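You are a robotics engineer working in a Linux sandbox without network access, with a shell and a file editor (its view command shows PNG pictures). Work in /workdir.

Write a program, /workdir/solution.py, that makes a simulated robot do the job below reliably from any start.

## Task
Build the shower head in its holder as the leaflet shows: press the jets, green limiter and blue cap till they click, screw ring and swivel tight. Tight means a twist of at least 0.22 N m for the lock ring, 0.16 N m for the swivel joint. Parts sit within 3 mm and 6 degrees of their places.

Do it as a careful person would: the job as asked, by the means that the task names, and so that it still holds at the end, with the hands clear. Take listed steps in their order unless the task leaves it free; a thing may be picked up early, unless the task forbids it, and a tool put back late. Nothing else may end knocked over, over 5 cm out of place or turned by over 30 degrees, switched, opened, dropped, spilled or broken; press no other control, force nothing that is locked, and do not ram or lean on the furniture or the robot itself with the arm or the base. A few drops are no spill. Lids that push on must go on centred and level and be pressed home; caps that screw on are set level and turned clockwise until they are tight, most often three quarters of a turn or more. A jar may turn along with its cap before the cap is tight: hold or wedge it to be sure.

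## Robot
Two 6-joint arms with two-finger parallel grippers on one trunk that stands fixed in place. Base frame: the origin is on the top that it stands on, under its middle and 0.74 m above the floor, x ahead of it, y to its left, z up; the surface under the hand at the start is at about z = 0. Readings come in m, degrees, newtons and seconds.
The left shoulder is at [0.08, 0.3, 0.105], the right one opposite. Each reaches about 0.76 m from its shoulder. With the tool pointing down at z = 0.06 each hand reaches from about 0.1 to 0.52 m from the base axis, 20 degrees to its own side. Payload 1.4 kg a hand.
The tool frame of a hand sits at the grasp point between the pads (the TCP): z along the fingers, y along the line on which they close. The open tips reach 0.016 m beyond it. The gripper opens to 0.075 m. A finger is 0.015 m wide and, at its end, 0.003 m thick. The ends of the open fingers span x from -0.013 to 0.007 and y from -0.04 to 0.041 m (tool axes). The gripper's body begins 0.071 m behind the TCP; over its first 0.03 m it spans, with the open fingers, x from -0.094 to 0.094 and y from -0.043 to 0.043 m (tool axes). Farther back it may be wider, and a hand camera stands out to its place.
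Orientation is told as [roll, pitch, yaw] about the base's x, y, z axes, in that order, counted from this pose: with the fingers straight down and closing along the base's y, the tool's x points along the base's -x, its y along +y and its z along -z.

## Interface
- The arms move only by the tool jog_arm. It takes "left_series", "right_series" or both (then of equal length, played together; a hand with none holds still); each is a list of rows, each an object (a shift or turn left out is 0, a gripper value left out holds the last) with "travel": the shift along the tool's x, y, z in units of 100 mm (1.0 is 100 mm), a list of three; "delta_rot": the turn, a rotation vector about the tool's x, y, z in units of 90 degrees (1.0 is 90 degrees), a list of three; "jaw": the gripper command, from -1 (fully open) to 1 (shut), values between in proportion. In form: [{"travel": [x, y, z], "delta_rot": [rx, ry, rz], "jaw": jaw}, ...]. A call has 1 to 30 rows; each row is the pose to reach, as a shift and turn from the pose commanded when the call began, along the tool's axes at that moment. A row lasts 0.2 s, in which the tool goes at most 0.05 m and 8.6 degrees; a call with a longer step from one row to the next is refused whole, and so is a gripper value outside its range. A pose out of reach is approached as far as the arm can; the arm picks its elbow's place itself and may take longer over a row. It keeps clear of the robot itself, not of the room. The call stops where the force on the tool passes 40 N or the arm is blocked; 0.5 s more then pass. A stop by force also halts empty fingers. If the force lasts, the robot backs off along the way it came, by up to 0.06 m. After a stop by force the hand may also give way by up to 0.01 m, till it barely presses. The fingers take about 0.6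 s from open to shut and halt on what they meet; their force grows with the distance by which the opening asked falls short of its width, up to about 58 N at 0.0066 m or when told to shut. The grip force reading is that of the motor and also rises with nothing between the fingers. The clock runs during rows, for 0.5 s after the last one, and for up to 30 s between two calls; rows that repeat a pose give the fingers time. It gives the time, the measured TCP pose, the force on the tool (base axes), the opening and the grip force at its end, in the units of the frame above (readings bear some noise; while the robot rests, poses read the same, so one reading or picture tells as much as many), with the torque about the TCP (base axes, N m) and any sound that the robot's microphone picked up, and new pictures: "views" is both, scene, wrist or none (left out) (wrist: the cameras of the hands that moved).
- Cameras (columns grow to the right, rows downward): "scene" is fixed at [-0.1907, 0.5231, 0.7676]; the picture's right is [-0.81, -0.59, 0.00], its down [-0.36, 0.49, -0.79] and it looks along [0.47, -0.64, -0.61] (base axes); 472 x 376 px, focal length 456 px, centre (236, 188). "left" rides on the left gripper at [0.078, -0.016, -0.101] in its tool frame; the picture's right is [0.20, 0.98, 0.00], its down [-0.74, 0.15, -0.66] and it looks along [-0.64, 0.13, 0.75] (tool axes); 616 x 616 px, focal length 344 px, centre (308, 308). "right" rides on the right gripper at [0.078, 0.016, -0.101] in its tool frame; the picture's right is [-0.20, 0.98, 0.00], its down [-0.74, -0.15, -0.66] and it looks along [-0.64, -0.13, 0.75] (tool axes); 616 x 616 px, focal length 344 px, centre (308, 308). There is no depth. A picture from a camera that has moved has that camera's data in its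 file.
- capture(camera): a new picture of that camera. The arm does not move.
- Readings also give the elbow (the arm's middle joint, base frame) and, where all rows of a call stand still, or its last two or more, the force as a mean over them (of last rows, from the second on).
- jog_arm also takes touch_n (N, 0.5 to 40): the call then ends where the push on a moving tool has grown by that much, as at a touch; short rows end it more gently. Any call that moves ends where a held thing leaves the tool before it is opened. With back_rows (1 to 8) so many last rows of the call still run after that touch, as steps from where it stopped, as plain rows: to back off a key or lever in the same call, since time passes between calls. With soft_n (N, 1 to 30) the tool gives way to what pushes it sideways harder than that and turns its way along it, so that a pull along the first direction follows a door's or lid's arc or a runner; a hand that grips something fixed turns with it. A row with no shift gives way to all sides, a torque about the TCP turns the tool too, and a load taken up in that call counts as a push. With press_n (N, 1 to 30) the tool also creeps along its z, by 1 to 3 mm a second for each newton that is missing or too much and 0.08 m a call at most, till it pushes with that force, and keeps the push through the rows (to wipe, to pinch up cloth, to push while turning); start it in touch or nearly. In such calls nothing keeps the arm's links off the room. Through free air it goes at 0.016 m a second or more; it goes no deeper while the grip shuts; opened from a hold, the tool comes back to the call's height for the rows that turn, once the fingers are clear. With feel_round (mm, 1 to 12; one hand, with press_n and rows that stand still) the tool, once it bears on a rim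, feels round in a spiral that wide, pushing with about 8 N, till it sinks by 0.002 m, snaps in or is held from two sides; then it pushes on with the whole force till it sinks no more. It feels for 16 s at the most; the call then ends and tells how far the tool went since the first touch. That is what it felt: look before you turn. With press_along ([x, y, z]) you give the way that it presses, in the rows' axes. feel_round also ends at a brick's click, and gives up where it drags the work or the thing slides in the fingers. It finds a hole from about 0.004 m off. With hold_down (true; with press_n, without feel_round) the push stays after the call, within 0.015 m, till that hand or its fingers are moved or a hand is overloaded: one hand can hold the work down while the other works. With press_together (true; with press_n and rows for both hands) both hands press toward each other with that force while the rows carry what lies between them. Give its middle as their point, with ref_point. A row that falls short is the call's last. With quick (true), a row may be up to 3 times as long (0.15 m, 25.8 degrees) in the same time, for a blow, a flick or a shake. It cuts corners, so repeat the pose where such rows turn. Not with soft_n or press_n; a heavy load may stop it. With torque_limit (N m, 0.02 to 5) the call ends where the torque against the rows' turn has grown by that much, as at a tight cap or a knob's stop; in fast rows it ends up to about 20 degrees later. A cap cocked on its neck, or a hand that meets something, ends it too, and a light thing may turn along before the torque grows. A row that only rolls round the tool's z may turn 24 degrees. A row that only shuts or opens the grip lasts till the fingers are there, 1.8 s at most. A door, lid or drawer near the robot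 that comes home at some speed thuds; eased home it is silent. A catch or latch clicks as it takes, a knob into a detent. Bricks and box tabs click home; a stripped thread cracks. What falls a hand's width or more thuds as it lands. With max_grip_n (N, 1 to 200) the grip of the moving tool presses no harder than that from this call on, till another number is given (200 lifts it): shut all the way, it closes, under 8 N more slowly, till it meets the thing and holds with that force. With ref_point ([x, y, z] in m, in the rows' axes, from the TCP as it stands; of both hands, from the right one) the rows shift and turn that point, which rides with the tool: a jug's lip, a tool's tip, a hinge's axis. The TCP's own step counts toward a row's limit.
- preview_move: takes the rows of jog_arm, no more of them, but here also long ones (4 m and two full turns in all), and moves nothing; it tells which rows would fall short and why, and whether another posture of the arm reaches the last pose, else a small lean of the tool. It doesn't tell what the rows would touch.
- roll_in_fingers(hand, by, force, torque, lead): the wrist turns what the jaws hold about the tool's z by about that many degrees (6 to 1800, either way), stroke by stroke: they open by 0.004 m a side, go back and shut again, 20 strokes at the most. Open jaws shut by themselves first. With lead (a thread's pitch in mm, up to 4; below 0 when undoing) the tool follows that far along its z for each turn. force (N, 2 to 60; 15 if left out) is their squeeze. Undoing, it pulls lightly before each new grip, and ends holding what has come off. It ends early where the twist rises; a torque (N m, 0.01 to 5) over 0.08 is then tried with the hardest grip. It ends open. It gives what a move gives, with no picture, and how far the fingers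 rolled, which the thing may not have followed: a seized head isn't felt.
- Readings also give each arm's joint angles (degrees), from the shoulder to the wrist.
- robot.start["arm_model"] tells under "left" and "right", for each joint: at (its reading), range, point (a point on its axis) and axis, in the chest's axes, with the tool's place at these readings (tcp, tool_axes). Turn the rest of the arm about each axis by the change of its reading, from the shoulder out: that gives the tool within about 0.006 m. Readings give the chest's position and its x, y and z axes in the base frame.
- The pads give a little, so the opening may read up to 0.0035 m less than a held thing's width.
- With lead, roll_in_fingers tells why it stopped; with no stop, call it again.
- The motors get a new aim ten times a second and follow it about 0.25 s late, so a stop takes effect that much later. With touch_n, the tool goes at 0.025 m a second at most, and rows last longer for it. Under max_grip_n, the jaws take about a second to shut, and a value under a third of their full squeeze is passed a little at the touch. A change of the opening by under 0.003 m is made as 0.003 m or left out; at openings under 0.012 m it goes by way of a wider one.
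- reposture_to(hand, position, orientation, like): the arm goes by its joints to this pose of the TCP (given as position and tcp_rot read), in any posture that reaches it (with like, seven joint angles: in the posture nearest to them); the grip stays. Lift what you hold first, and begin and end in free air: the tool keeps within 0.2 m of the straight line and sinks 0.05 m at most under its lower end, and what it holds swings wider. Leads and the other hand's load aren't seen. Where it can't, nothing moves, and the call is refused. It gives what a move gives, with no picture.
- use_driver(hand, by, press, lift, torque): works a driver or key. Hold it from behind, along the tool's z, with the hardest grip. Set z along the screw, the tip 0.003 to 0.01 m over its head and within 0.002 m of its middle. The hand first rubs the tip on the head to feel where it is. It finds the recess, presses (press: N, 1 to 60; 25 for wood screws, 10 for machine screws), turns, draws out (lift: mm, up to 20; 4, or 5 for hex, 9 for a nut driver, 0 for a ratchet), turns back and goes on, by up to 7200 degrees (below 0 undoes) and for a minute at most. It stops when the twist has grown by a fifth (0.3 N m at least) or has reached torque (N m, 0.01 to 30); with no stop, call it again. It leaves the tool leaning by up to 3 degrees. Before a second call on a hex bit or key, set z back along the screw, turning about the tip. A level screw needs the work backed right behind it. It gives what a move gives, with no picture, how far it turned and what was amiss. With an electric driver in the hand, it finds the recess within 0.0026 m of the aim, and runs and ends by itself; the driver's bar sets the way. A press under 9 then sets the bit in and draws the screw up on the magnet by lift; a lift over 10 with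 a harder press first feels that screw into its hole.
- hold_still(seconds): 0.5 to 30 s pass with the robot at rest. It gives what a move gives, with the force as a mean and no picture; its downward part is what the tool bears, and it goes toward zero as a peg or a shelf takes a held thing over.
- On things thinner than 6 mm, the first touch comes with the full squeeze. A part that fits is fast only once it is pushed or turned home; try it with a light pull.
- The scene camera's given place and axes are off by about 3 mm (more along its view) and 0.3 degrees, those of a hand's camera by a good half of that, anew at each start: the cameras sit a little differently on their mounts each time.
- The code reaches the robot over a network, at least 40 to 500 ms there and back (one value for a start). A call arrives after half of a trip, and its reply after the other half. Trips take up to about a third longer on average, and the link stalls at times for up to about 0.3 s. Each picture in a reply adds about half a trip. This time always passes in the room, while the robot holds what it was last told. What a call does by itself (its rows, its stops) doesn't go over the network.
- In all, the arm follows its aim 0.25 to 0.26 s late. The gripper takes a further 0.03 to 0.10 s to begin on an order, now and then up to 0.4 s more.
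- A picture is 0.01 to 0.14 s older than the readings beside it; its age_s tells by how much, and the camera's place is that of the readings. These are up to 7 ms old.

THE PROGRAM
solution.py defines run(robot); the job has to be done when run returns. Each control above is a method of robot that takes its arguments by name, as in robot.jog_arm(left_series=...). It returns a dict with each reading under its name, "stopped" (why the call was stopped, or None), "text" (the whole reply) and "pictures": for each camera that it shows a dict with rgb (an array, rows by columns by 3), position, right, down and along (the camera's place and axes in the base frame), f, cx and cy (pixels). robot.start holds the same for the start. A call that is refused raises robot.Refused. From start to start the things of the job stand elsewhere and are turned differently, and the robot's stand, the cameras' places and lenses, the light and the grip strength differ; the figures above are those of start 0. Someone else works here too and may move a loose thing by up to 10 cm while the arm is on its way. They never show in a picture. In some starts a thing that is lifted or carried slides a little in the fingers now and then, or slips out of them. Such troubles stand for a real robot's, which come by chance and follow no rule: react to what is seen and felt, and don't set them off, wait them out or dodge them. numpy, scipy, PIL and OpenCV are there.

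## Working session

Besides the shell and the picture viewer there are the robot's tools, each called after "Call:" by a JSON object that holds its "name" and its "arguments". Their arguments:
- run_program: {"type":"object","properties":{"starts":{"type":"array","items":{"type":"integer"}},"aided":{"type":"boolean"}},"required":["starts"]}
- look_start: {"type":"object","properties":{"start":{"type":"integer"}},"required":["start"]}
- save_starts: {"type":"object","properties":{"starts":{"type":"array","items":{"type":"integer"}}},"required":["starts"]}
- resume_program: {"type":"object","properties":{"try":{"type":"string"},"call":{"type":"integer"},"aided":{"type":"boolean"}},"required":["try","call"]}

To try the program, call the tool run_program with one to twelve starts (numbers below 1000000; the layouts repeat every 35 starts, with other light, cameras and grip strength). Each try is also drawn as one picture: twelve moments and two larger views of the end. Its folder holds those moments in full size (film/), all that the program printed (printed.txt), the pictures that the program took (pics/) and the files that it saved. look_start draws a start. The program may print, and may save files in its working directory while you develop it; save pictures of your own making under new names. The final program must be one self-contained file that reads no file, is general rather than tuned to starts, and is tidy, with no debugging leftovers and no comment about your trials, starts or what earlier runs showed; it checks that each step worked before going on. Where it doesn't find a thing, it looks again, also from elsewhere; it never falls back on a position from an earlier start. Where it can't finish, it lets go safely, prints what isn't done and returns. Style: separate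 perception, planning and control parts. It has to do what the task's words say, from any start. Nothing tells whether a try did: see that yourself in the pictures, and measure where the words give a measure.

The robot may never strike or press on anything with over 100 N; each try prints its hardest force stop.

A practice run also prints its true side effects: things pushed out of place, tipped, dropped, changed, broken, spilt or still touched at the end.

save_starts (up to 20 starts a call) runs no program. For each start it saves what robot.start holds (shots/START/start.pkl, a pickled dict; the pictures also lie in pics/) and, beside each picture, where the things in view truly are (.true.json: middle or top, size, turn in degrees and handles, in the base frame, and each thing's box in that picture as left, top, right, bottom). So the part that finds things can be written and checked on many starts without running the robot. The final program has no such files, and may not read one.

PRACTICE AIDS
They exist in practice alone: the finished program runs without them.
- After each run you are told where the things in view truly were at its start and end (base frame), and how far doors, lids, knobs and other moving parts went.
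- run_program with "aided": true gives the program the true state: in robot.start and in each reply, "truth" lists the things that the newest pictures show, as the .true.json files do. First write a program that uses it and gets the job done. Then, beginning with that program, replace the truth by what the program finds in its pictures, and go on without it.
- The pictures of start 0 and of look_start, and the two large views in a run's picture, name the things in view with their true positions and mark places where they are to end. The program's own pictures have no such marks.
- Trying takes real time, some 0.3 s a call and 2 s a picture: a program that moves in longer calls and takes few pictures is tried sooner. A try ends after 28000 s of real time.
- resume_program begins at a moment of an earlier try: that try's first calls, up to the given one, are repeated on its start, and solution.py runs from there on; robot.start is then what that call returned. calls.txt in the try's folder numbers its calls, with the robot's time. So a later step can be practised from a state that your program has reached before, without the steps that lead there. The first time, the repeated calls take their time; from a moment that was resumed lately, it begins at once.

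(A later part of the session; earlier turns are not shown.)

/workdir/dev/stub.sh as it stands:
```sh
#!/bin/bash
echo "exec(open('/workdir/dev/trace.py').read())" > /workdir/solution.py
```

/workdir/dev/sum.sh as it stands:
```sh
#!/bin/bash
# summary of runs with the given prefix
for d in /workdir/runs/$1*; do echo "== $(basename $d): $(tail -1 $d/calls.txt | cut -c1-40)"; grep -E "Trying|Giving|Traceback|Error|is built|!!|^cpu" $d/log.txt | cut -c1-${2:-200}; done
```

```bash
cd /workdir && cat src/f_space.py src/c_vision.py; dev/stub.sh
```

```text
# =============================================================================
# Planning: free space and routes through it
# =============================================================================

def row_of_balls(start, end, radius, count):
    return np.c_[np.linspace(start, end, count), np.full(count, radius)]


FINGER_BALLS = np.vstack([
    row_of_balls((4, 1.5, 14.5), (4, 5.5, -10), 2, 5), row_of_balls((-4.5, 1.5, 14.5), (-27, 2, -10), 2, 6),
    row_of_balls((3, 8, -17), (2, 22, -52), 4, 5), row_of_balls((-32, 3, -18), (-86, 10, -68), 4, 9),
    row_of_balls((-12, 5, -20), (-40, 14, -58), 6, 4), row_of_balls((0, 20, -66), (-84, 20, -70), 8, 5),
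    row_of_balls((3, 3, -16), (5, 3, -64), 4, 6), row_of_balls((4, 12, -36), (5, 12, -60), 4, 3)])
PALM_BALLS = np.vstack([
    *(row_of_balls((x, -34, -81), (x, 34, -81), 14, 4) for x in (-6, -31, -57, -83)),
    row_of_balls((-44, 0, -105), (-44, 0, -165), 36, 3), row_of_balls((0, 4, -122), (62, 13, -114), 16, 4),
    [(84, 16, -108, 17)]])
POST_BALLS = np.vstack([row_of_balls((2, 0, 0), (-58, 0, 600), 38, 18), [(0, 0, 10, 60)]]) * MM
# The stand as it is, and as the robot takes it when it keeps its arms clear of itself.
STAND_BALLS = np.vstack([POST_BALLS, *(row_of_balls((x, y - 90, 0), (x, y + 90, 0), 16, 8) * MM
                                       for x in (38, 82) for y in (-300, 300))])
BARRED_BALLS = np.vstack([POST_BALLS, *(row_of_balls((60, y - 70, z), (60, y + 70, z), 45, 6) * MM
                                        for z in (13, 43) for y in (-300, 300))])


def moved(pose, balls):
    return np.c_[carry(pose, balls[:, :3]), balls[:, 3]]


def hand_balls(side, widths, load):
    """Balls (x, y, z, radius) in the tool's frame that fill a hand, at one or more openings, and what it holds."""
    parts = [PALM_BALLS * (1, 1 if side == "right" else -1, 1, 1) * MM]
    parts += [(FINGER_BALLS + (0, width / MM / 2, 0, 0)) * (1, finger, 1, 1) * MM
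              for width in np.atleast_1d(widths) for finger in (1, -1)]
    if load:
        parts.append(np.c_[carry(load.pose, load.kind.cloud), np.full(len(load.kind.cloud), 1 * MM)])
    return np.vstack(parts)


def arm_balls(linkage, joints, hand):
    """The balls of an ideal arm: of its hand and wrist, its forearm, and its shoulder and upper arm."""
    (root, shoulder, elbow, knuckle, centre, _), axes, tool = linkage.chain(joints)
    outer = np.vstack([moved(tool, hand), (*(centre - axes[4] * linkage.sign * 0.05), 0.042)])
    links = np.c_[elbow + np.linspace(-0.2, 1, 7)[:, None] * (knuckle - elbow), np.full(7, 0.05)]
    inner = np.vstack([(*(root - UP * 0.08), 0.045), (*(root - UP * 0.035), 0.05),
                       (*(root + (shoulder - root) / 3 + UP * 0.01), 0.06),
                       np.c_[shoulder + np.linspace(0.15, 0.75, 5)[:, None] * (elbow - shoulder), np.full(5, 0.046)]])
    return outer, links, inner


def true_balls(calibration, joints, hand):
    """The same, where they truly are."""
    ideal = arm_balls(calibration.linkage, joints + calibration.errors(joints), moved(calibration.tool, hand))
    return [moved(calibration.stand, balls) for balls in ideal]


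def gap_between(balls, others):
    squares = (balls[:, :3] ** 2).sum(1)[:, None] + (others[:, :3] ** 2).sum(1)
    return (np.sqrt(np.abs(squares - 2 * balls[:, :3] @ others[:, :3].T)) - balls[:, 3:] - others[:, 3]).min()


class Space:
    """What an arm has to keep clear of: the table, convex solids, and balls."""

    def __init__(self, things, balls):
        normals, limits = [UP[None]], [np.zeros(1)]
        for solids, pose in things:
            for own_normals, own_limits in solids:
                normals.append(own_normals @ pose[:3, :3].T)
                limits.append(own_limits + normals[-1] @ pose[:3, 3])
        self.firsts = np.cumsum([0] + [len(each) for each in limits[:-1]])
        self.normals, self.limits, self.balls = np.vstack(normals), np.concatenate(limits), balls

    def distances(self, points):
        """How far each point is from each solid, at least; the table comes first."""
        return np.maximum.reduceat(self.normals @ points.T - self.limits[:, None], self.firsts)

    def gaps(self, balls):
        """The least distance from these balls to the table, and to everything else."""
        to_solids = (self.distances(balls[:, :3]) - balls[:, 3]).min(1)
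        return to_solids[0], min(to_solids[1:].min(initial=1), gap_between(balls, self.balls))


class Router:
    """Finds routes in joint space for one arm with given openings and a given load."""

    REACH = np.array([0.45, 0.45, 0.4, 0.25, 0.18, 0.12]) * math.pi / 180

    def __init__(self, calibration, space, barred, widths, load=None):
        self.calibration, self.space, self.barred = calibration, space, barred
        self.hand = hand_balls(calibration.linkage.side, widths, load)
        self.random = np.random.default_rng(0)

    def gaps(self, joints):
        """The arm's distance from the bench, from other things, and from where the robot stops it.
        The wrist must not cross the axis about which the arm swings."""
        linkage = self.calibration.linkage
        outer, links, inner = true_balls(self.calibration, joints, self.hand)
        read_outer, read_links, read_inner = arm_balls(linkage, joints, self.hand)
        to_robot = min(gap_between(outer, inner) + 3 * MM, gap_between(read_outer, read_inner) - 4 * MM,
                       gap_between(np.vstack([read_outer, read_links]), self.barred) - 5 * MM,
                       linkage.wrist_reach(joints) - 0.04)
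        return np.array([*self.space.gaps(np.vstack([outer, links])), to_robot])

    @classmethod
    def span(cls, one, other):
        """About how far the hand goes between two joint positions."""
        return np.linalg.norm((other - one) * cls.REACH, axis=-1)

    def route(self, start, goal, margins):
        """Joint positions from start to goal, or None; the margins narrow toward an end that is tighter."""
        ends = [(joints, self.gaps(joints) - 2 * MM) for joints in (start, goal)]

        def spare(joints):
            needed = np.min([margins, *(gaps + 0.15 * self.span(end, joints) for end, gaps in ends)], axis=0)
            return (self.gaps(joints) - needed).min()

        def free(one, other):
            done, whole = 0.0, self.span(one, other)
            while done < whole:
                left = spare(one + (other - one) * done / whole)
                if left < 0:
                    return False
                done += max(left * 0.7, 6 * MM)
            return True

        if free(start, goal):
            return [goal]
        trees = [[[start]], [[goal]]]
        low, high = Linkage.LOW + (5, 30, 30, 60, 30, 5), Linkage.HIGH - (5, 30, 25, 3, 30, 5)
        for attempt in range(600):
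            near = start + (goal - start) * self.random.uniform()
            spread = np.array([8, 14, 14, 14, 8, 12]) * (0.5 + attempt / 60)
            via = np.clip(near + self.random.normal(size=6) * np.minimum(spread, 50), low, high)
            if spare(via) < 0:
                continue
            joins = []
            for tree in trees:
                nearest = sorted(tree, key=lambda branch: len(branch) * 0.04 + self.span(branch[-1], via))[:2]
                joins.append(next((branch for branch in nearest if free(branch[-1], via)), None))
                if joins[-1]:
                    tree.append(joins[-1] + [via])
            if all(joins):
                return self.shortened(joins[0] + [via] + joins[1][::-1], free)[1:]
        return None

    @staticmethod
    def shortened(points, free):
        for share, index in itertools.product((1, 0.5, 0.5, 0.3), range(1, len(points) - 1)):
            before, point, after = points[index - 1:index + 2]
            moved = point + ((before + after) / 2 - point) * share
            if free(before, moved) and free(moved, after):
                points[index] = moved
        return points
# =============================================================================
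# Perception: pictures, and fitting the models' edges to them
# =============================================================================

class Picture:
    """A picture with its camera; pose is the camera's pose in the world."""

    def __init__(self, data, camera):
        self.camera, self.masks = camera, None
        self.rgb = np.ascontiguousarray(data["rgb"]).astype(np.float32) / 255
        self.lab = cv2.cvtColor(self.rgb, cv2.COLOR_RGB2Lab)
        self.size = np.array(self.rgb.shape[1::-1])
        self.focal, self.centre = float(data["f"]), np.array([data["cx"], data["cy"]]) - 0.5
        left, _, right = np.linalg.svd(np.array([data["right"], data["down"], data["along"]]).T)
        self.told = frame(left @ right, data["position"])
        self.covered = np.zeros(self.rgb.shape[:2], bool)

    @property
    def pose(self):
        return self.told

    def doubt(self, thing):
        """The covariance with which a thing of known pose is foreseen in the picture."""
        return spread(5, 0.4)

    def pixels(self, points):
        """Where points of the camera's frame show."""
        return points[..., :2] / np.maximum(points[..., 2:], 1e-3) * self.focal + self.centre

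    def rays(self, pixels):
        flat = (np.asarray(pixels, float) - self.centre) / self.focal
        return np.concatenate([flat, np.ones(flat.shape[:-1] + (1,))], -1)

    def on_level(self, pixels, height=0.0):
        """Where the rays through these pixels meet a level plane of the world."""
        pose = self.pose
        rays = self.rays(pixels) @ pose[:3, :3].T
        return pose[:3, 3] + rays * (pose[2, 3] - height) / np.maximum(-rays[..., 2:], 0.05)

    def shows(self, points):
        """Whether points of the camera's frame are in the picture and clear of the gripper."""
        pixels = self.pixels(points)
        inside = (points[:, 2] > 0.02) & (pixels > 3).all(1) & (pixels < self.size - 4).all(1)
        columns, rows = np.rint(pixels[inside]).astype(int).T
        inside[inside] = ~self.covered[rows, columns]
        return inside


def sampled(image, pixels):
    pixels = pixels.astype(np.float32)
    return cv2.remap(image, pixels[..., 0], pixels[..., 1], cv2.INTER_LINEAR, borderMode=cv2.BORDER_REPLICATE)


def fill_hull(mask, pixels):
    """Sets the mask within the convex hull of the pixels."""
    hull = cv2.convexHull(np.rint(np.clip(pixels, -9999, 9999) * 8).astype(np.int32))
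    return cv2.fillConvexPoly(mask, hull, 1, shift=3)


class Trace:
    """The visible edge points of a body in a picture; pose takes the body to the camera's frame."""

    def __init__(self, picture, body, pose, screens=()):
        eye = inverse(pose)[:3, 3]
        edges = body.outline(eye)
        points = carry(pose, edges.points)
        pixels = picture.pixels(points)
        along = picture.pixels(carry(pose, edges.points + 1e-4 * edges.tangents)) - pixels
        out = picture.pixels(carry(pose, edges.points + 1e-4 * edges.outwards)) - pixels
        normals = along[:, ::-1] * (1, -1) / (np.linalg.norm(along, axis=1, keepdims=True) + 1e-12)
        normals *= np.where((normals * out).sum(1) < 0, -1, 1)[:, None]
        seen = picture.shows(points)
        seen[seen] = ~blocked(body.solids, eye, edges.points[seen], -0.15 * MM)
        rims = seen & edges.rim
        beside = pixels[rims] + normals[rims] * (0.25 * MM * picture.focal / points[rims, 2:])
        seen[rims] = ~blocked(body.solids, eye, carry(inverse(pose), picture.rays(beside) * (points[rims, 2:] + 0.2)))
        for screen, screen_pose in screens:
            back = inverse(screen_pose)
            seen[seen] = ~blocked(screen.solids, back[:3, 3], carry(back, points[seen]), 0.7 * MM)
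        self.picture, self.pose, self.count, self.index = picture, pose, int(seen.sum()), np.flatnonzero(seen)
        self.own, self.points, self.pixels = edges.points[seen], points[seen], pixels[seen]
        self.normals, self.contrast, self.rim = normals[seen], edges.contrast[seen], edges.rim[seen]

    def strength(self, reach):
        """How much the picture changes at each half-pixel step across each edge point."""
        steps = np.arange(-reach - 1, reach + 1.01, 0.5)
        across = self.pixels[:, None] + steps[:, None] * self.normals[:, None]
        along = self.normals[:, None, ::-1] * (1, -1)
        colours = sum(sampled(self.picture.lab, across + k * along) for k in (-1, 0, 1)) / 3
        change = (colours[:, 3:-1] - colours[:, 1:-3]) / 2 + (colours[:, 4:] - colours[:, :-4]) / 4
        signed = np.maximum(change[..., 0] * self.contrast[:, None], 0)
        return steps[2:-2], np.where(self.contrast[:, None], signed, np.linalg.norm(change * (1, 1.3, 1.3), axis=2))

    def offsets(self, reach):
        """How far out of each point the picture's edge lies, and how clear it is (0 to 1)."""
        steps, strength = self.strength(reach)
        inner = strength[:, 1:-1]
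        peaks = (inner >= strength[:, :-2]) & (inner > strength[:, 2:])
        scores = peaks * np.sqrt(inner) * np.exp(-(steps[1:-1] / reach) ** 2)
        best = scores.argmax(1) + 1
        before, top, after = (strength[np.arange(self.count), best + k] for k in (-1, 0, 1))
        fine = np.clip((before - after) / 2 / np.minimum(before - 2 * top + after, -1e-6), -0.5, 0.5)
        return steps[best] + fine / 2, (scores.max(1) > 0) * top ** 2 / (top ** 2 + 9)

    def jacobian(self):
        """How far each point moves across its edge when the body shifts and turns in its own frame."""
        depth = self.points[:, 2:]
        inward = -(self.normals * self.points[:, :2]).sum(1, keepdims=True) / depth
        slope = np.hstack([self.normals, inward]) * self.picture.focal / depth @ self.pose[:3, :3]
        return np.hstack([slope, np.cross(self.own, slope)])


# pose: body to camera; quality: the share of edge points that agree; information: from the picture alone.
Match = namedtuple("Match", "pose quality count information")


def spread(millimetres, degrees):
    """The covariance of a pose that may be off by so much along and about its three axes."""
    return np.diag(np.r_[np.broadcast_to(millimetres, 3) * MM, np.radians(np.broadcast_to(degrees, 3))] ** 2)


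def fit_edges(picture, body, guess, doubt, reaches=(4, 2.5, 2), screens=(), start=None):
    """Moves a guessed pose till the body's edges lie on those of the picture."""
    pose, prior = guess if start is None else start, np.linalg.inv(doubt)
    for reach in reaches:
        trace = Trace(picture, body, pose, screens)
        if trace.count < 8:
            return Match(pose, 0.0, trace.count, np.zeros((6, 6)))
        (offsets, clarity), slopes = trace.offsets(reach), trace.jacobian()
        pull, step = prior @ untwist(inverse(guess) @ pose), np.zeros(6)
        for scale in np.geomspace(reach * 0.7, max(reach * 0.15, 0.45), 7):
            weights = clarity / (1 + ((offsets - slopes @ step) / scale) ** 2) ** 2 / max(scale, 0.8) ** 2
            information = slopes.T @ (slopes * weights[:, None])
            step = np.linalg.solve(information + prior, slopes.T @ (weights * offsets) - pull)
        pose = pose @ twist(step)
    agree = np.abs(offsets - slopes @ step) < 0.9
    return Match(pose, float((clarity * agree).mean()), trace.count, information)


def slide_onto_edges(picture, body, guess, span, screens=()):
    """The guess, shifted across the picture by up to span pixels to where most edges agree."""
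    trace = Trace(picture, body, guess, screens)
    if trace.count < 8:
        return guess
    steps, strength = trace.strength(span * 1.42 + 2)
    strength = cv2.GaussianBlur(strength / (strength + 5), (0, 0), sigmaX=min(1 + span / 12, 3), sigmaY=0.01)
    ticks = np.linspace(-span, span, min(2 * round(span) + 1, 51))
    moves = np.stack(np.meshgrid(ticks, ticks), -1).reshape(-1, 2)
    cells = np.rint((moves @ trace.normals.T - steps[0]) * 2).astype(int)
    best = moves[strength[np.arange(trace.count), cells].sum(1).argmax()]
    middle = trace.pixels.mean(0)
    return turning(picture.rays(middle), picture.rays(middle + best)) @ guess


def locate(picture, body, pose, doubt, screens=()):
    """Finds a body that is expected at a pose in the world; screens are bodies that may hide it."""
    back = inverse(picture.pose)
    guess, screens = back @ pose, [(screen, back @ at) for screen, at in screens]
    span = min(45, 2.5 * math.sqrt(doubt.diagonal()[:3].max()) * picture.focal / length(guess[:3, 3]))
    if span < 3:
        return fit_edges(picture, body, guess, doubt, screens=screens)
    rolls, reaches = ((0, -3, 3), (10, 6, 4, 2.5, 2)) if doubt[5, 5] > 0.03 ** 2 and span > 15 else ((0,), (4, 2.5, 2))
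    starts = [slide_onto_edges(picture, body, about(guess[:3, 3], roll) @ guess, span, screens) for roll in rolls]
    return max((fit_edges(picture, body, guess, doubt, reaches, screens, start) for start in starts),
               key=lambda match: match.quality)


class Estimate:
    """A body's pose, refined from one picture to the next while the camera moves a little."""

    def __init__(self, body, pose, doubt):
        self.body, self.pose, self.doubt, self.match = body, pose, doubt, None

    def refine(self, picture, screens=(), least=0.3):
        """True if the picture showed the body."""
        self.doubt = self.doubt + spread(1, 0.25)
        match = self.match = locate(picture, self.body, self.pose, self.doubt, screens)
        if match.quality > least:
            self.pose = picture.pose @ match.pose
            self.doubt = np.linalg.inv(np.linalg.inv(self.doubt) + match.information)
        return match.quality > least
```

Call:
{"name": "run_program", "arguments": {"starts": [11,34], "aided": true}}

```text
start 11: the program ran to its end; ended at 1136 s after 432 calls; force stops 0; side effects: none; picture: runs/043_start11/film.png
truly, at the start (base frame, m): water spreader middle [0.355, 0.159, 0.007], turned 37.0 degrees; back shell middle [0.787, 0.077, 0.024], turned 178.0 degrees; grit filter middle [0.391, -0.205, 0.011], turned 167.0 degrees; jet insert middle [0.416, -0.096, 0.01], turned -144.0 degrees; jet insert middle [0.262, -0.192, 0.01], turned 178.0 degrees; jet insert middle [0.691, 0.003, 0.01], turned 170.0 degrees; jet insert middle [0.468, -0.115, 0.01], turned 158.0 degrees; lock ring middle [0.733, -0.116, 0.006], turned 129.0 degrees; flow limiter middle [0.438, 0.012, 0.008], turned 116.0 degrees; swivel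 joint middle [0.531, 0.134, 0.016], turned 136.0 degrees; dust cap middle [0.359, -0.028, 0.009], turned -134.0 degrees; leaflet middle [0.644, 0.287, 0.133], turned -3.0 degrees; shower face plate middle [0.558, 0.01, 0.053], turned 0.0 degrees
truly, at the end (base frame, m): water spreader middle [0.558, 0.009, 0.041], turned 62.0 degrees; back shell middle [0.741, 0.09, 0.024], turned 179.0 degrees; grit filter middle [0.391, -0.205, 0.011], turned 167.0 degrees; jet insert middle [0.524, 0.044, 0.023], turned -131.0 degrees; jet insert middle [0.524, -0.024, 0.023], turned -166.0 degrees; jet insert middle [0.592, 0.044, 0.023], turned 114.0 degrees; jet insert middle [0.592, -0.024, 0.023], turned -171.0 degrees; lock ring middle [0.733, -0.116, 0.006], turned 129.0 degrees; flow limiter middle [0.438, 0.012, 0.008], turned 116.0 degrees; swivel joint middle [0.531, 0.134, 0.016], turned 136.0 degrees; dust cap middle [0.359, -0.028, 0.009], turned -134.0 degrees

start 34: the program ran to its end; ended at 1455 s after 719 calls; force stops 0; side effects: none; picture: runs/043_start34/film.png
truly, at the start (base frame, m): water spreader middle [0.221, 0.089, 0.007], turned 45.0 degrees; back shell middle [0.685, 0.094, 0.024], turned -90.0 degrees; grit filter middle [0.259, -0.118, 0.011], turned -22.0 degrees; jet insert middle [0.391, 0.135, 0.01], turned 47.0 degrees; jet insert middle [0.384, -0.107, 0.01], turned 4.0 degrees; jet insert middle [0.335, 0.123, 0.01], turned 100.0 degrees; jet insert middle [0.397, 0.003, 0.01], turned 11.0 degrees; lock ring middle [0.735, -0.034, 0.006], turned -127.0 degrees; flow limiter middle [0.62, 0.185, 0.008], turned -13.0 degrees; swivel joint middle [0.513, -0.127, 0.016], turned -165.0 degrees; dust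 cap middle [0.156, -0.078, 0.009], turned 20.0 degrees; shower face plate middle [0.508, 0.06, 0.053], turned 0.0 degrees; leaflet middle [0.591, 0.316, 0.133], turned 0.0 degrees
truly, at the end (base frame, m): back shell middle [0.508, 0.06, 0.044], turned -91.0 degrees; lock ring middle [0.508, 0.06, 0.074], turned -93.0 degrees; swivel joint middle [0.508, 0.06, 0.111], turned -3.0 degrees; dust cap middle [0.508, 0.06, 0.142], turned 54.0 degrees
```

```bash
cd /workdir && dev/sum.sh 043; tail -60 runs/043_start11/log.txt | cut -c1-220
```

```text
== 043_start11: 432 1135.8 s jog_arm
Trying again: the jet has been moved.
      #98 !! heard: snap | stopped in row 2 (right hand): the arm was blocked; the commanded pose is now the measured one
Trying again: a pose is out of the right arm's reach.
Trying again: a pose is out of the left arm's reach.
Trying again: a pose is out of the right arm's reach.
Trying again: a pose is out of the left arm's reach.
Trying again: the jet couldn't be brought to hand.
Trying again: the shell isn't where it was seen.
Trying again: a pose is out of the left arm's reach.
Trying again: the shell isn't where it was seen.
Trying again: a pose is out of the left arm's reach.
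Trying again: the shell isn't where it was seen.
Trying again: the shell has been moved.
Trying again: the shell isn't where it was seen.
Trying again: a pose is out of the left arm's reach.
Trying again: the shell isn't where it was seen.
Trying again: a pose is out of the left arm's reach.
Trying again: the shell isn't where it was seen.
Trying again: a pose is out of the left arm's reach.
Giving up: a pose is out of the left arm's reach. Not done: shell, lock ring, limiter, swivel, filter, cap.
cpu 182
== 043_start34: 719 1454.6 s jog_arm
The shower head is built.
cpu 104
#305 close_on (12.9 0.0 26.9) ax(-35.0 -0.0) q0.87/87 w 0.0204
#306   load (11.0 0.0 26.0) ax(-34.8 -0.2) d(-1.8 0.0 -0.9) 0.4deg q0.97/55 0.97 w 0.0204
#307   load (11.0 -0.0 26.2) ax(-34.7 -0.6) d(0.0 -0.0 0.2) 0.4deg q0.77/55 0.81 w 0.0204
#307 sight_mark holder q0.68/225 guide q0.75/195 mark (-0.7 -0.8 0.1) plate (0.0 -0.0) 0.0
#308   load (11.2 -0.0 26.0) ax(-34.6 -0.6) d(0.2 -0.0 -0.1) 0.1deg q0.74/56 0.75 w 0.0204
#308 line_up yaw -29 stroke 0 ease 16.0
#318 enter (1.0 0.2 -1.1) (0.2 0.7 -1.1) (-0.1 -0.3 -0.7) (1.6 0.2 -1.1) (0.7 0.8 -1.6) (-0.2 -0.3 -1.1) (-0.7 -0.4 -1.1) (-0.2 -0.7 -1.6) (0.2 -1.6 -4.5)
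#324 push True F [2.6, -1.7, 19.8] (-3.9 -1.0 -10.9)
#329 sight_mark holder q0.75/218 guide q0.77/158 mark (0.2 -1.1 -0.5) plate (-0.0 -0.0) -0.0
#329 in_place jet True fast True h -0.3 q0.82/47 T(42 -35 23)/0
#329 plan spreader (149 202 7) tilt0 0 by left tilt 0 w 32 ease 24.4 relay to 0
#336 close_on (-1.1 -0.0 21.9) ax(0.4 0.0) q0.63/186 w 0.0295
#337   load (-0.3 -0.3 20.9) ax(0.1 0.2) d(0.8 -0.3 -1.0) 0.4deg q0.56/161 0.55 w 0.0295
#338   load (-0.2 -0.4 20.7) ax(-0.0 0.3) d(0.1 -0.0 -0.1) 0.2deg q0.57/161 0.57 w 0.0295
#342 put_down (130 260 0) now spr(133 260 6)76/0 T(141 260 7)/0
#342 plan spreader (133 260 6) tilt0 0 by left tilt 38 w 32 ease 26.1 direct
#349 close_on (7.8 -0.0 21.4) ax(-34.7 0.0) q0.63/190 w 0.0307
#350   load (7.4 -0.2 21.2) ax(-34.8 0.2) d(-0.4 -0.2 -0.2) 0.2deg q0.68/170 0.68 w 0.0307
#351   load (7.8 -0.3 21.0) ax(-35.0 0.4) d(0.4 -0.1 -0.3) 0.3deg q0.71/170 0.71 w 0.0307
#351 sight_mark holder q0.08/195 guide q0.10/67 mark (-0.0 -0.0 0.0) plate (-0.0 -0.0) -0.0
#352   load (7.6 -0.3 20.9) ax(-34.9 0.1) d(-0.1 -0.0 -0.0) 0.2deg q0.61/170 0.61 w 0.0307
#352 line_up yaw 1 stroke 0 ease 14.8
#354 enter (-0.6 -0.6 -8.3)
#361 sight_mark holder q0.74/187 guide q0.67/85 mark (-0.4 0.7 -0.5) plate (-0.1 0.1) -0.0
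#361 in_place spreader True fast True h 0.7 q0.70/156 T(7 -1 41)/0
#361 haul shell (67 -228 23) by left lean 65 ease 20 way (86 -156 23)
#373 drag she(80 -182 23)122/0 T(88 -184 24)/0
#373 plan shell (80 -182 23) tilt0 0 by left tilt 56 w 38 ease 19.4 relay to 0
Trying again: the shell isn't where it was seen.
#379 search True swi(107 -6 17)5 swi(122 26 15)25 cap(-39 198 8)89 lim(1 120 8)32 she(78 -182 25)24
#379 plan shell (78 -182 25) tilt0 0 by left tilt 56 w 38 ease 12.5 relay to 0
Trying again: a pose is out of the left arm's reach.
#383 plan shell (78 -182 25) tilt0 0 by left tilt 56 w 38 ease 5.5 relay to 0
Trying again: the shell isn't where it was seen.
#389 search True swi(122 26 15)25 cap(-39 198 8)89 lim(1 120 8)32 she(78 -182 24)25
#389 plan shell (78 -182 24) tilt0 0 by left tilt 56 w 38 ease -1.3 relay to 0
Trying again: a pose is out of the left arm's reach.
#393 plan shell (78 -182 24) tilt0 0 by left tilt 56 w 38 ease -8.3 relay to 0
Trying again: the shell isn't where it was seen.
#398 search True swi(122 26 15)25 cap(-39 198 8)89 lim(1 120 8)32 she(90 -118 24)12
#398 plan shell (90 -118 24) tilt0 0 by left tilt 45 w 38 ease 25.9 direct
Trying again: the shell has been moved.
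#401 search True swi(122 26 15)25 cap(-39 198 8)89 lim(1 120 8)32 she(80 -182 23)99 loc(-123 -172 6)11
#401 plan shell (80 -182 23) tilt0 0 by left tilt 56 w 38 ease -15.6 relay to 0
Trying again: the shell isn't where it was seen.
#407 search True cap(-39 198 8)89 lim(1 120 8)32 she(78 -182 25)25 swi(126 24 17)6
#407 plan shell (78 -182 25) tilt0 0 by left tilt 56 w 38 ease -22.3 relay to 0
Trying again: a pose is out of the left arm's reach.
#411 plan shell (78 -182 25) tilt0 0 by left tilt 56 w 38 ease -29.3 relay to 0
Trying again: the shell isn't where it was seen.
#417 search True cap(-39 198 8)89 lim(1 120 8)32 swi(126 24 17)6 she(78 -182 25)26
#417 plan shell (78 -182 25) tilt0 0 by left tilt 56 w 38 ease -36.2 relay to 0
Trying again: a pose is out of the left arm's reach.
#421 plan shell (78 -182 25) tilt0 0 by left tilt 56 w 38 ease -43.2 relay to 0
Trying again: the shell isn't where it was seen.
#427 search True cap(-39 198 8)89 lim(1 120 8)32 swi(126 24 17)6 she(78 -182 25)25
#427 plan shell (78 -182 25) tilt0 0 by left tilt 56 w 38 ease -50.3 relay to 0
Trying again: a pose is out of the left arm's reach.
Giving up: a pose is out of the left arm's reach. Not done: shell, lock ring, limiter, swivel, filter, cap.
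cpu 182
```

View /workdir/runs/043_start11/film.png

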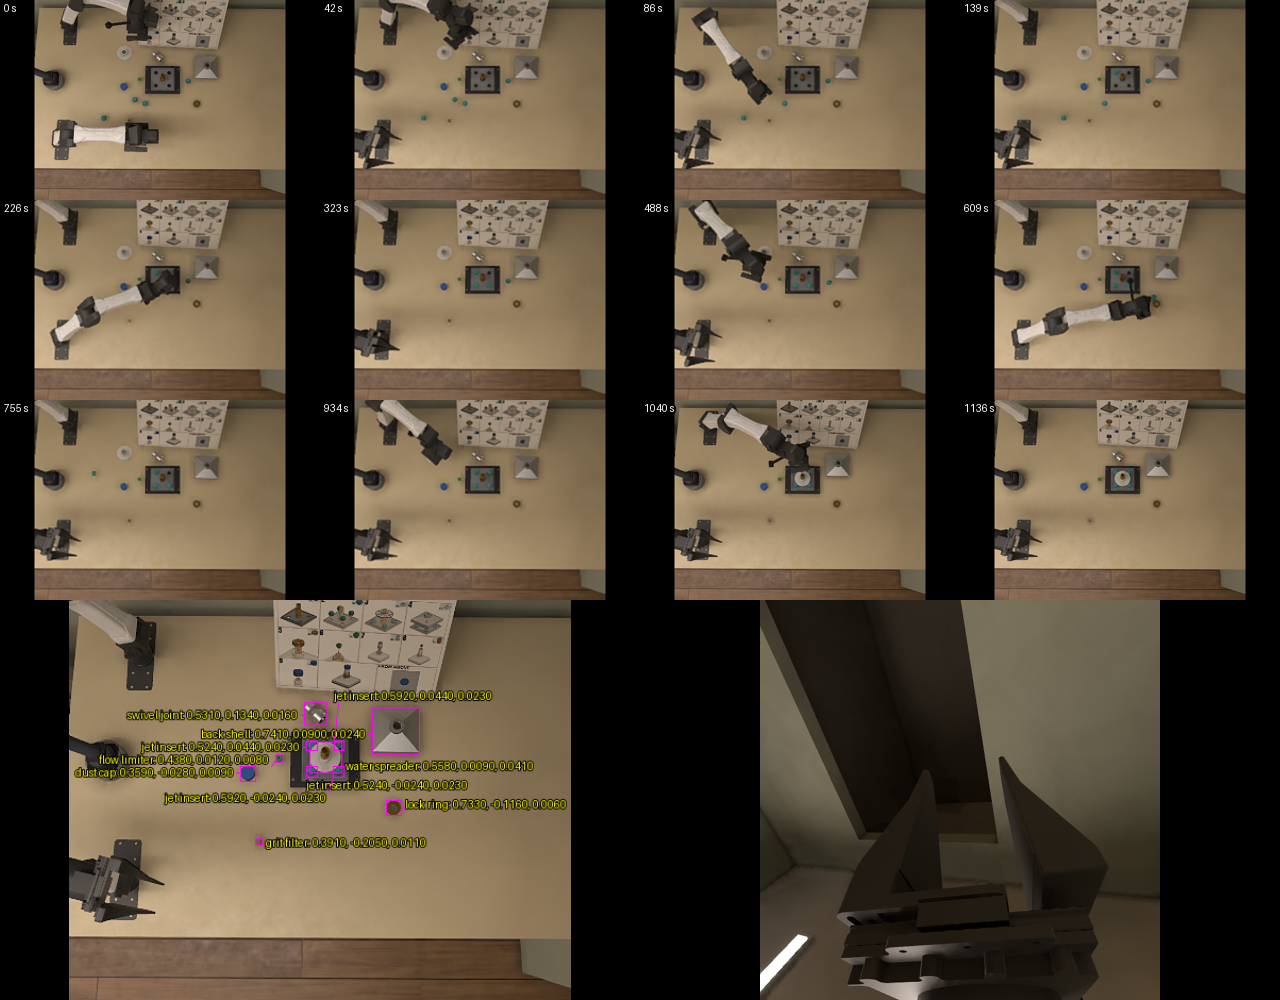

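```bash
cd /workdir && head -150 runs/043_start11/log.txt | grep -vE "sight_mark|  load" | cut -c1-220; cat dev/harness.py
```

```text
#7 settle holder (557 2) 89.9 leaflet (278 -88 0)
#13 get_bearings right views 5 off (-0.1 -0.3 -0.6 1.3 -0.8 0.6) loose 8 [4s]
#20 get_bearings left views 5 off (0.1 0.3 0.7 3.0 0.5 0.1) loose 10 [5s]
#25 search True swi(107 -6 17)5 jet(-125 89 10)27 lim(1 119 8)24 she(67 -226 24)44 swi(122 26 15)25 jet(-7 -133 10)12 jet(-204 295 9)11 jet(-106 141 10)22 spr(148 202 6)69 loc(-126 -177 6)8 fil(-215 166 11)15 cap(-38 198
#25 plan jet (-106 141 10) tilt0 0 by left tilt 30 w 22 ease 41.0 direct [4s]
Trying again: the jet has been moved.
#27 search True swi(107 -6 17)5 lim(1 119 8)24 she(67 -226 24)44 swi(122 26 15)25 jet(-7 -133 10)12 jet(-204 295 9)11 spr(148 202 6)69 cap(-38 198 8)45 jet(-97 201 10)62 jet(-126 90 9)29 loc(-125 -171 6)11 fil(-215 167 1
#27 plan jet (-97 201 10) tilt0 0 by left tilt 30 w 22 ease 41.3 direct [4s]
#28 hover_over REPLAN
#28 plan jet (-93 224 9) tilt0 0 by left tilt 30 w 22 ease 41.6 direct [4s]
#35 close_on (10.3 -0.0 28.7) ax(-28.4 0.0) q0.83/87 w 0.0204
#38 line_up yaw -9 stroke 0 ease 23.5
#41 enter (1.8 -1.8 -2.6) (0.8 -2.0 -4.8)
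#46 push True F [-1.1, 0.4, 17.0] (-1.7 0.5 -7.3)
#50 in_place jet True fast True h -0.2 q0.83/55 T(42 33 23)/0
#50 plan jet (-204 295 9) tilt0 0 by right tilt 30 w 22 ease 43.5 direct
#57 close_on (9.3 0.0 28.3) ax(-28.1 -0.0) q0.87/88 w 0.0204
#60 line_up yaw 9 stroke 0 ease 23.4
#62 enter (1.2 0.3 -4.0)
#67 push True F [1.5, 0.7, 17.1] (-1.9 -1.5 -5.2)
#71 in_place jet True fast True h 0.1 q0.78/56 T(-26 33 23)/0
#71 plan jet (-126 90 9) tilt0 0 by right tilt 8 w 22 ease 24.8 relay to 0
#78 close_on (2.7 0.0 28.8) ax(-8.0 -0.0) q0.85/83 w 0.0204
#84 put_down (-140 230 0) now jet(-141 230 10)43/0 T(-134 230 10)/0
#84 plan jet (-141 230 10) tilt0 0 by right tilt 45 w 22 ease 29.7 direct
#89 close_on (14.4 -0.0 25.9) ax(-40.1 0.0) q0.89/87 w 0.0204
#92 line_up yaw 19 stroke 0 ease 17.8
#94 enter (1.2 1.5 -3.8)
      #98 !! heard: snap | stopped in row 2 (right hand): the arm was blocked; the commanded pose is now the measured one
#98 push True F [-0.4, -1.3, -0.6] (2.3 4.1 0.5)
#102 in_place jet True fast True h 0.5 q0.79/49 T(-26 -35 23)/0
#102 haul jet (-7 -133 10) by right lean 45 ease 28 way (-151 -95 10)
Trying again: a pose is out of the right arm's reach.
#106 haul jet (-7 -133 10) by left lean 40 ease 23 way (109 -101 10)
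Trying again: a pose is out of the left arm's reach.
#110 haul jet (-8 -133 10) by right lean 45 ease 21 way (-153 -94 10)
Trying again: a pose is out of the right arm's reach.
#116 haul jet (-6 -132 10) by left lean 40 ease 15 way (110 -100 10)
Trying again: a pose is out of the left arm's reach.
#119 haul jet (-8 -137 10) by right lean 50 ease 14 way (-153 -99 10)
#137 haul jet (-6 -131 13) by right lean 60 ease 21 way (-151 -92 13)
#150 drag jet(-0 -137 9)16/0 T(9 -137 10)/0 T(-26 -35 23)/0
#150 haul jet (-0 -137 9) by right lean 50 ease 7 way (-145 -99 9)
#162 haul jet (-5 -125 10) by left lean 50 ease 14 way (-63 -109 10)
#181 haul jet (-16 -136 12) by right lean 70 ease 19 way (-161 -97 12)
#194 drag jet(-92 -183 13)21/58 T(-82 -184 13)/104
#194 haul jet (-92 -183 13) by right lean 55 ease 38 way (-92 -33 13)
#204 drag jet(-91 -160 9)24/180 T(-82 -162 10)/180 T(-27 -35 23)/0
#204 haul jet (-91 -160 9) by right lean 55 ease 38 way (-158 -44 9)
#219 drag jet(-95 -159 10)15/180 T(-84 -162 10)/180 T(-27 -35 23)/0
#219 haul jet (-95 -159 10) by right lean 50 ease 38 way (-163 -43 10)
#228 drag jet(-94 -159 9)37/180 T(-85 -159 10)/180 T(-27 -35 23)/0
#228 haul jet (-94 -159 9) by right lean 50 ease 37 way (-162 -42 9)
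#238 drag jet(-96 -157 9)25/180 T(-87 -155 10)/180 T(-27 -35 23)/0
#238 haul jet (-96 -157 9) by right lean 65 ease 33 way (-156 -53 9)
#249 drag jet(-107 -138 10)26/180 T(-96 -140 10)/180 T(-27 -35 23)/0
#249 plan jet (-107 -138 10) tilt0 180 by right tilt -132 w 27 ease 20.2 relay to 104
#261 close_on (-5.2 0.0 8.1) ax(41.5 -0.0) q0.80/84 w 0.0254
#267 put_down (40 360 15) now jet(34 356 13)32/104 T(39 356 13)/104
#267 plan jet (34 356 13) tilt0 104 by left tilt 72 w 22 ease 19.6 relay to 16
#274 close_on (17.6 -0.0 20.1) ax(-54.4 0.0) q0.88/85 w 0.0204
#280 put_down (42 349 2) now jet(50 347 9)54/0 T(58 348 10)/0
Trying again: the jet couldn't be brought to hand.
#281 plan jet (50 347 9) tilt0 0 by left tilt 0 w 22 ease 26.4 relay to 0 [4s]
#289 close_on (0.4 0.0 29.2) ax(0.2 -0.0) q0.85/69 w 0.0204
#296 put_down (40 350 0) now jet(44 352 10)36/0 T(52 352 10)/0
#296 plan jet (44 352 10) tilt0 0 by left tilt 38 w 22 ease 26.2 direct
#305 close_on (12.9 0.0 26.9) ax(-35.0 -0.0) q0.87/87 w 0.0204
#308 line_up yaw -29 stroke 0 ease 16.0
#318 enter (1.0 0.2 -1.1) (0.2 0.7 -1.1) (-0.1 -0.3 -0.7) (1.6 0.2 -1.1) (0.7 0.8 -1.6) (-0.2 -0.3 -1.1) (-0.7 -0.4 -1.1) (-0.2 -0.7 -1.6) (0.2 -1.6 -4.5)
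#324 push True F [2.6, -1.7, 19.8] (-3.9 -1.0 -10.9)
#329 in_place jet True fast True h -0.3 q0.82/47 T(42 -35 23)/0
#329 plan spreader (149 202 7) tilt0 0 by left tilt 0 w 32 ease 24.4 relay to 0
#336 close_on (-1.1 -0.0 21.9) ax(0.4 0.0) q0.63/186 w 0.0295
#342 put_down (130 260 0) now spr(133 260 6)76/0 T(141 260 7)/0
#342 plan spreader (133 260 6) tilt0 0 by left tilt 38 w 32 ease 26.1 direct
#349 close_on (7.8 -0.0 21.4) ax(-34.7 0.0) q0.63/190 w 0.0307
#352 line_up yaw 1 stroke 0 ease 14.8
#354 enter (-0.6 -0.6 -8.3)
#361 in_place spreader True fast True h 0.7 q0.70/156 T(7 -1 41)/0
#361 haul shell (67 -228 23) by left lean 65 ease 20 way (86 -156 23)
#373 drag she(80 -182 23)122/0 T(88 -184 24)/0
#373 plan shell (80 -182 23) tilt0 0 by left tilt 56 w 38 ease 19.4 relay to 0
Trying again: the shell isn't where it was seen.
#379 search True swi(107 -6 17)5 swi(122 26 15)25 cap(-39 198 8)89 lim(1 120 8)32 she(78 -182 25)24
#379 plan shell (78 -182 25) tilt0 0 by left tilt 56 w 38 ease 12.5 relay to 0
Trying again: a pose is out of the left arm's reach.
#383 plan shell (78 -182 25) tilt0 0 by left tilt 56 w 38 ease 5.5 relay to 0
Trying again: the shell isn't where it was seen.
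#389 search True swi(122 26 15)25 cap(-39 198 8)89 lim(1 120 8)32 she(78 -182 24)25
#389 plan shell (78 -182 24) tilt0 0 by left tilt 56 w 38 ease -1.3 relay to 0
Trying again: a pose is out of the left arm's reach.
#393 plan shell (78 -182 24) tilt0 0 by left tilt 56 w 38 ease -8.3 relay to 0
Trying again: the shell isn't where it was seen.
#398 search True swi(122 26 15)25 cap(-39 198 8)89 lim(1 120 8)32 she(90 -118 24)12
#398 plan shell (90 -118 24) tilt0 0 by left tilt 45 w 38 ease 25.9 direct
Trying again: the shell has been moved.
#401 search True swi(122 26 15)25 cap(-39 198 8)89 lim(1 120 8)32 she(80 -182 23)99 loc(-123 -172 6)11
#401 plan shell (80 -182 23) tilt0 0 by left tilt 56 w 38 ease -15.6 relay to 0
Trying again: the shell isn't where it was seen.
#407 search True cap(-39 198 8)89 lim(1 120 8)32 she(78 -182 25)25 swi(126 24 17)6
#407 plan shell (78 -182 25) tilt0 0 by left tilt 56 w 38 ease -22.3 relay to 0
Trying again: a pose is out of the left arm's reach.
#411 plan shell (78 -182 25) tilt0 0 by left tilt 56 w 38 ease -29.3 relay to 0
Trying again: the shell isn't where it was seen.
#417 search True cap(-39 198 8)89 lim(1 120 8)32 swi(126 24 17)6 she(78 -182 25)26
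#417 plan shell (78 -182 25) tilt0 0 by left tilt 56 w 38 ease -36.2 relay to 0
Trying again: a pose is out of the left arm's reach.
#421 plan shell (78 -182 25) tilt0 0 by left tilt 56 w 38 ease -43.2 relay to 0
Trying again: the shell isn't where it was seen.
#427 search True cap(-39 198 8)89 lim(1 120 8)32 swi(126 24 17)6 she(78 -182 25)25
#427 plan shell (78 -182 25) tilt0 0 by left tilt 56 w 38 ease -50.3 relay to 0
Trying again: a pose is out of the left arm's reach.
Giving up: a pose is out of the left arm's reach. Not done: shell, lock ring, limiter, swivel, filter, cap.
cpu 182
exec(open('/workdir/dev/lib.py').read())
def load_calls(run):
    f=open(glob.glob(f'/workdir/runs/{run}*')[0]+'/calls.pkl','rb'); out={}
    while True:
        try: n,name,kw,d=pickle.load(f)
        except (EOFError,pickle.UnpicklingError): return out
        out[n]=(name,kw,d)
def decode(d): return {**d,'pictures':{c:{**p,'rgb':cv2.imdecode(p['rgb'],1)} for c,p in d['pictures'].items()}}
def extra(r): return ' | '.join(l for l in r['text'].split('\n') if not l.startswith(('left_','right_','chest','clock','right joints allow','left joints allow','stops so far')))
KIND={'jet insert':JET,'water spreader':SPREADER,'back shell':SHELL,'lock ring':RING,'flow limiter':LIMITER,'swivel joint':SWIVEL,'grit filter':FILTER,'dust cap':CAP}
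def all_truth(start):
    seen={}
    for f in glob.glob(f'/workdir/shots/{start}/pics/*.true.json'):
        for t in json.load(open(f))['things']: seen[(t['name'],tuple(t['centre'][:2]))]=t
    return list(seen.values())
def survey_data(run):
    d=pickle.load(open(glob.glob(f'/workdir/runs/{run}*')[0]+'/meta.pkl','rb')); C=load_calls(run); cal=Calibration(Linkage('right'),d['cal'][0]); cal.adopt(*d['cal'][1:]); d['pics']=[]; d['calibration']=cal; d['start']=decode(C[0][2])
    for tag,side,n,q,w,tr in d['meta']:
        if side in C[n][2]['pictures']: p=HandPicture(decode(C[n][2])['pictures'][side],cal,q,w); p.tag,p.truth=tag,tr; d['pics'].append(p)
    return d
def pics(run,ns,crop=(150,100,470,420),sc=1.5,cols=3,cam=None,gamma=.7):
    C=load_calls(run); ims=[]
    for n in ns:
        for c,data in decode(C[n][2])['pictures'].items():
            if cam in (None,c): ims.append(draw(Picture(data,c),[],sc=sc,crop=crop,gamma=gamma,text=str(n)))
    tile(ims,cols)
def aims_of(C,side='right'):
    """joint aims of each row of each call, by chaining the rows"""
    L=Linkage(side); d=C[0][2]; cmd=pose_from_reading(d[side+'_position'],d[side+'_tcp_rot']); out={}
    for n in sorted(C):
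        name,kw,d=C[n]
        if name=='reposture_to' and kw['hand']==side: cmd=pose_from_reading(kw['position'],kw['orientation'])
        if name=='jog_arm' and side+'_series' in kw:
            P=[cmd@twist(np.r_[np.array(r['travel'])/10,np.array(r['delta_rot'])*math.pi/2]) for r in kw[side+'_series']]
            out[n]=[L.solve(p) for p in P]; cmd=P[-1]
            if 'now the measured one' in d['text']: cmd=pose_from_reading(d[side+'_position'],d[side+'_tcp_rot'])
    return out
def reading(d,side='right'): return Linkage(side).solve(pose_from_reading(d[side+'_position'],d[side+'_tcp_rot']))
class Stop(BaseException): pass
class Replay:
    class Refused(Exception): pass
    def __init__(s,run,last): s.C=load_calls(run); s.n=0; s.last=last; s.start=decode(s.C[0][2])
    def __getattr__(s,name):
        if name.startswith('__'): raise AttributeError(name)
        def call(**kw):
            if s.n+.5 in s.C and s.C[s.n+.5][0]==name: raise s.Refused(s.C.pop(s.n+.5)[2]['refused'])
            s.n+=1
            if s.n>s.last: raise Stop()
            assert s.C[s.n][0]==name,(s.n,name,s.C[s.n][0]); return decode(s.C[s.n][2])
        return call
def replay(run,last):
    """runs the program on the recorded replies till it asks for call last+1; gives the job and the stack's locals"""
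    job=Job(Replay(run,last))
    try: job.build()
    except Stop as e:
        tb=e.__traceback__; frames={}
        while tb: frames[tb.tb_frame.f_code.co_name]=tb.tb_frame.f_locals; tb=tb.tb_next
        return job,frames
```

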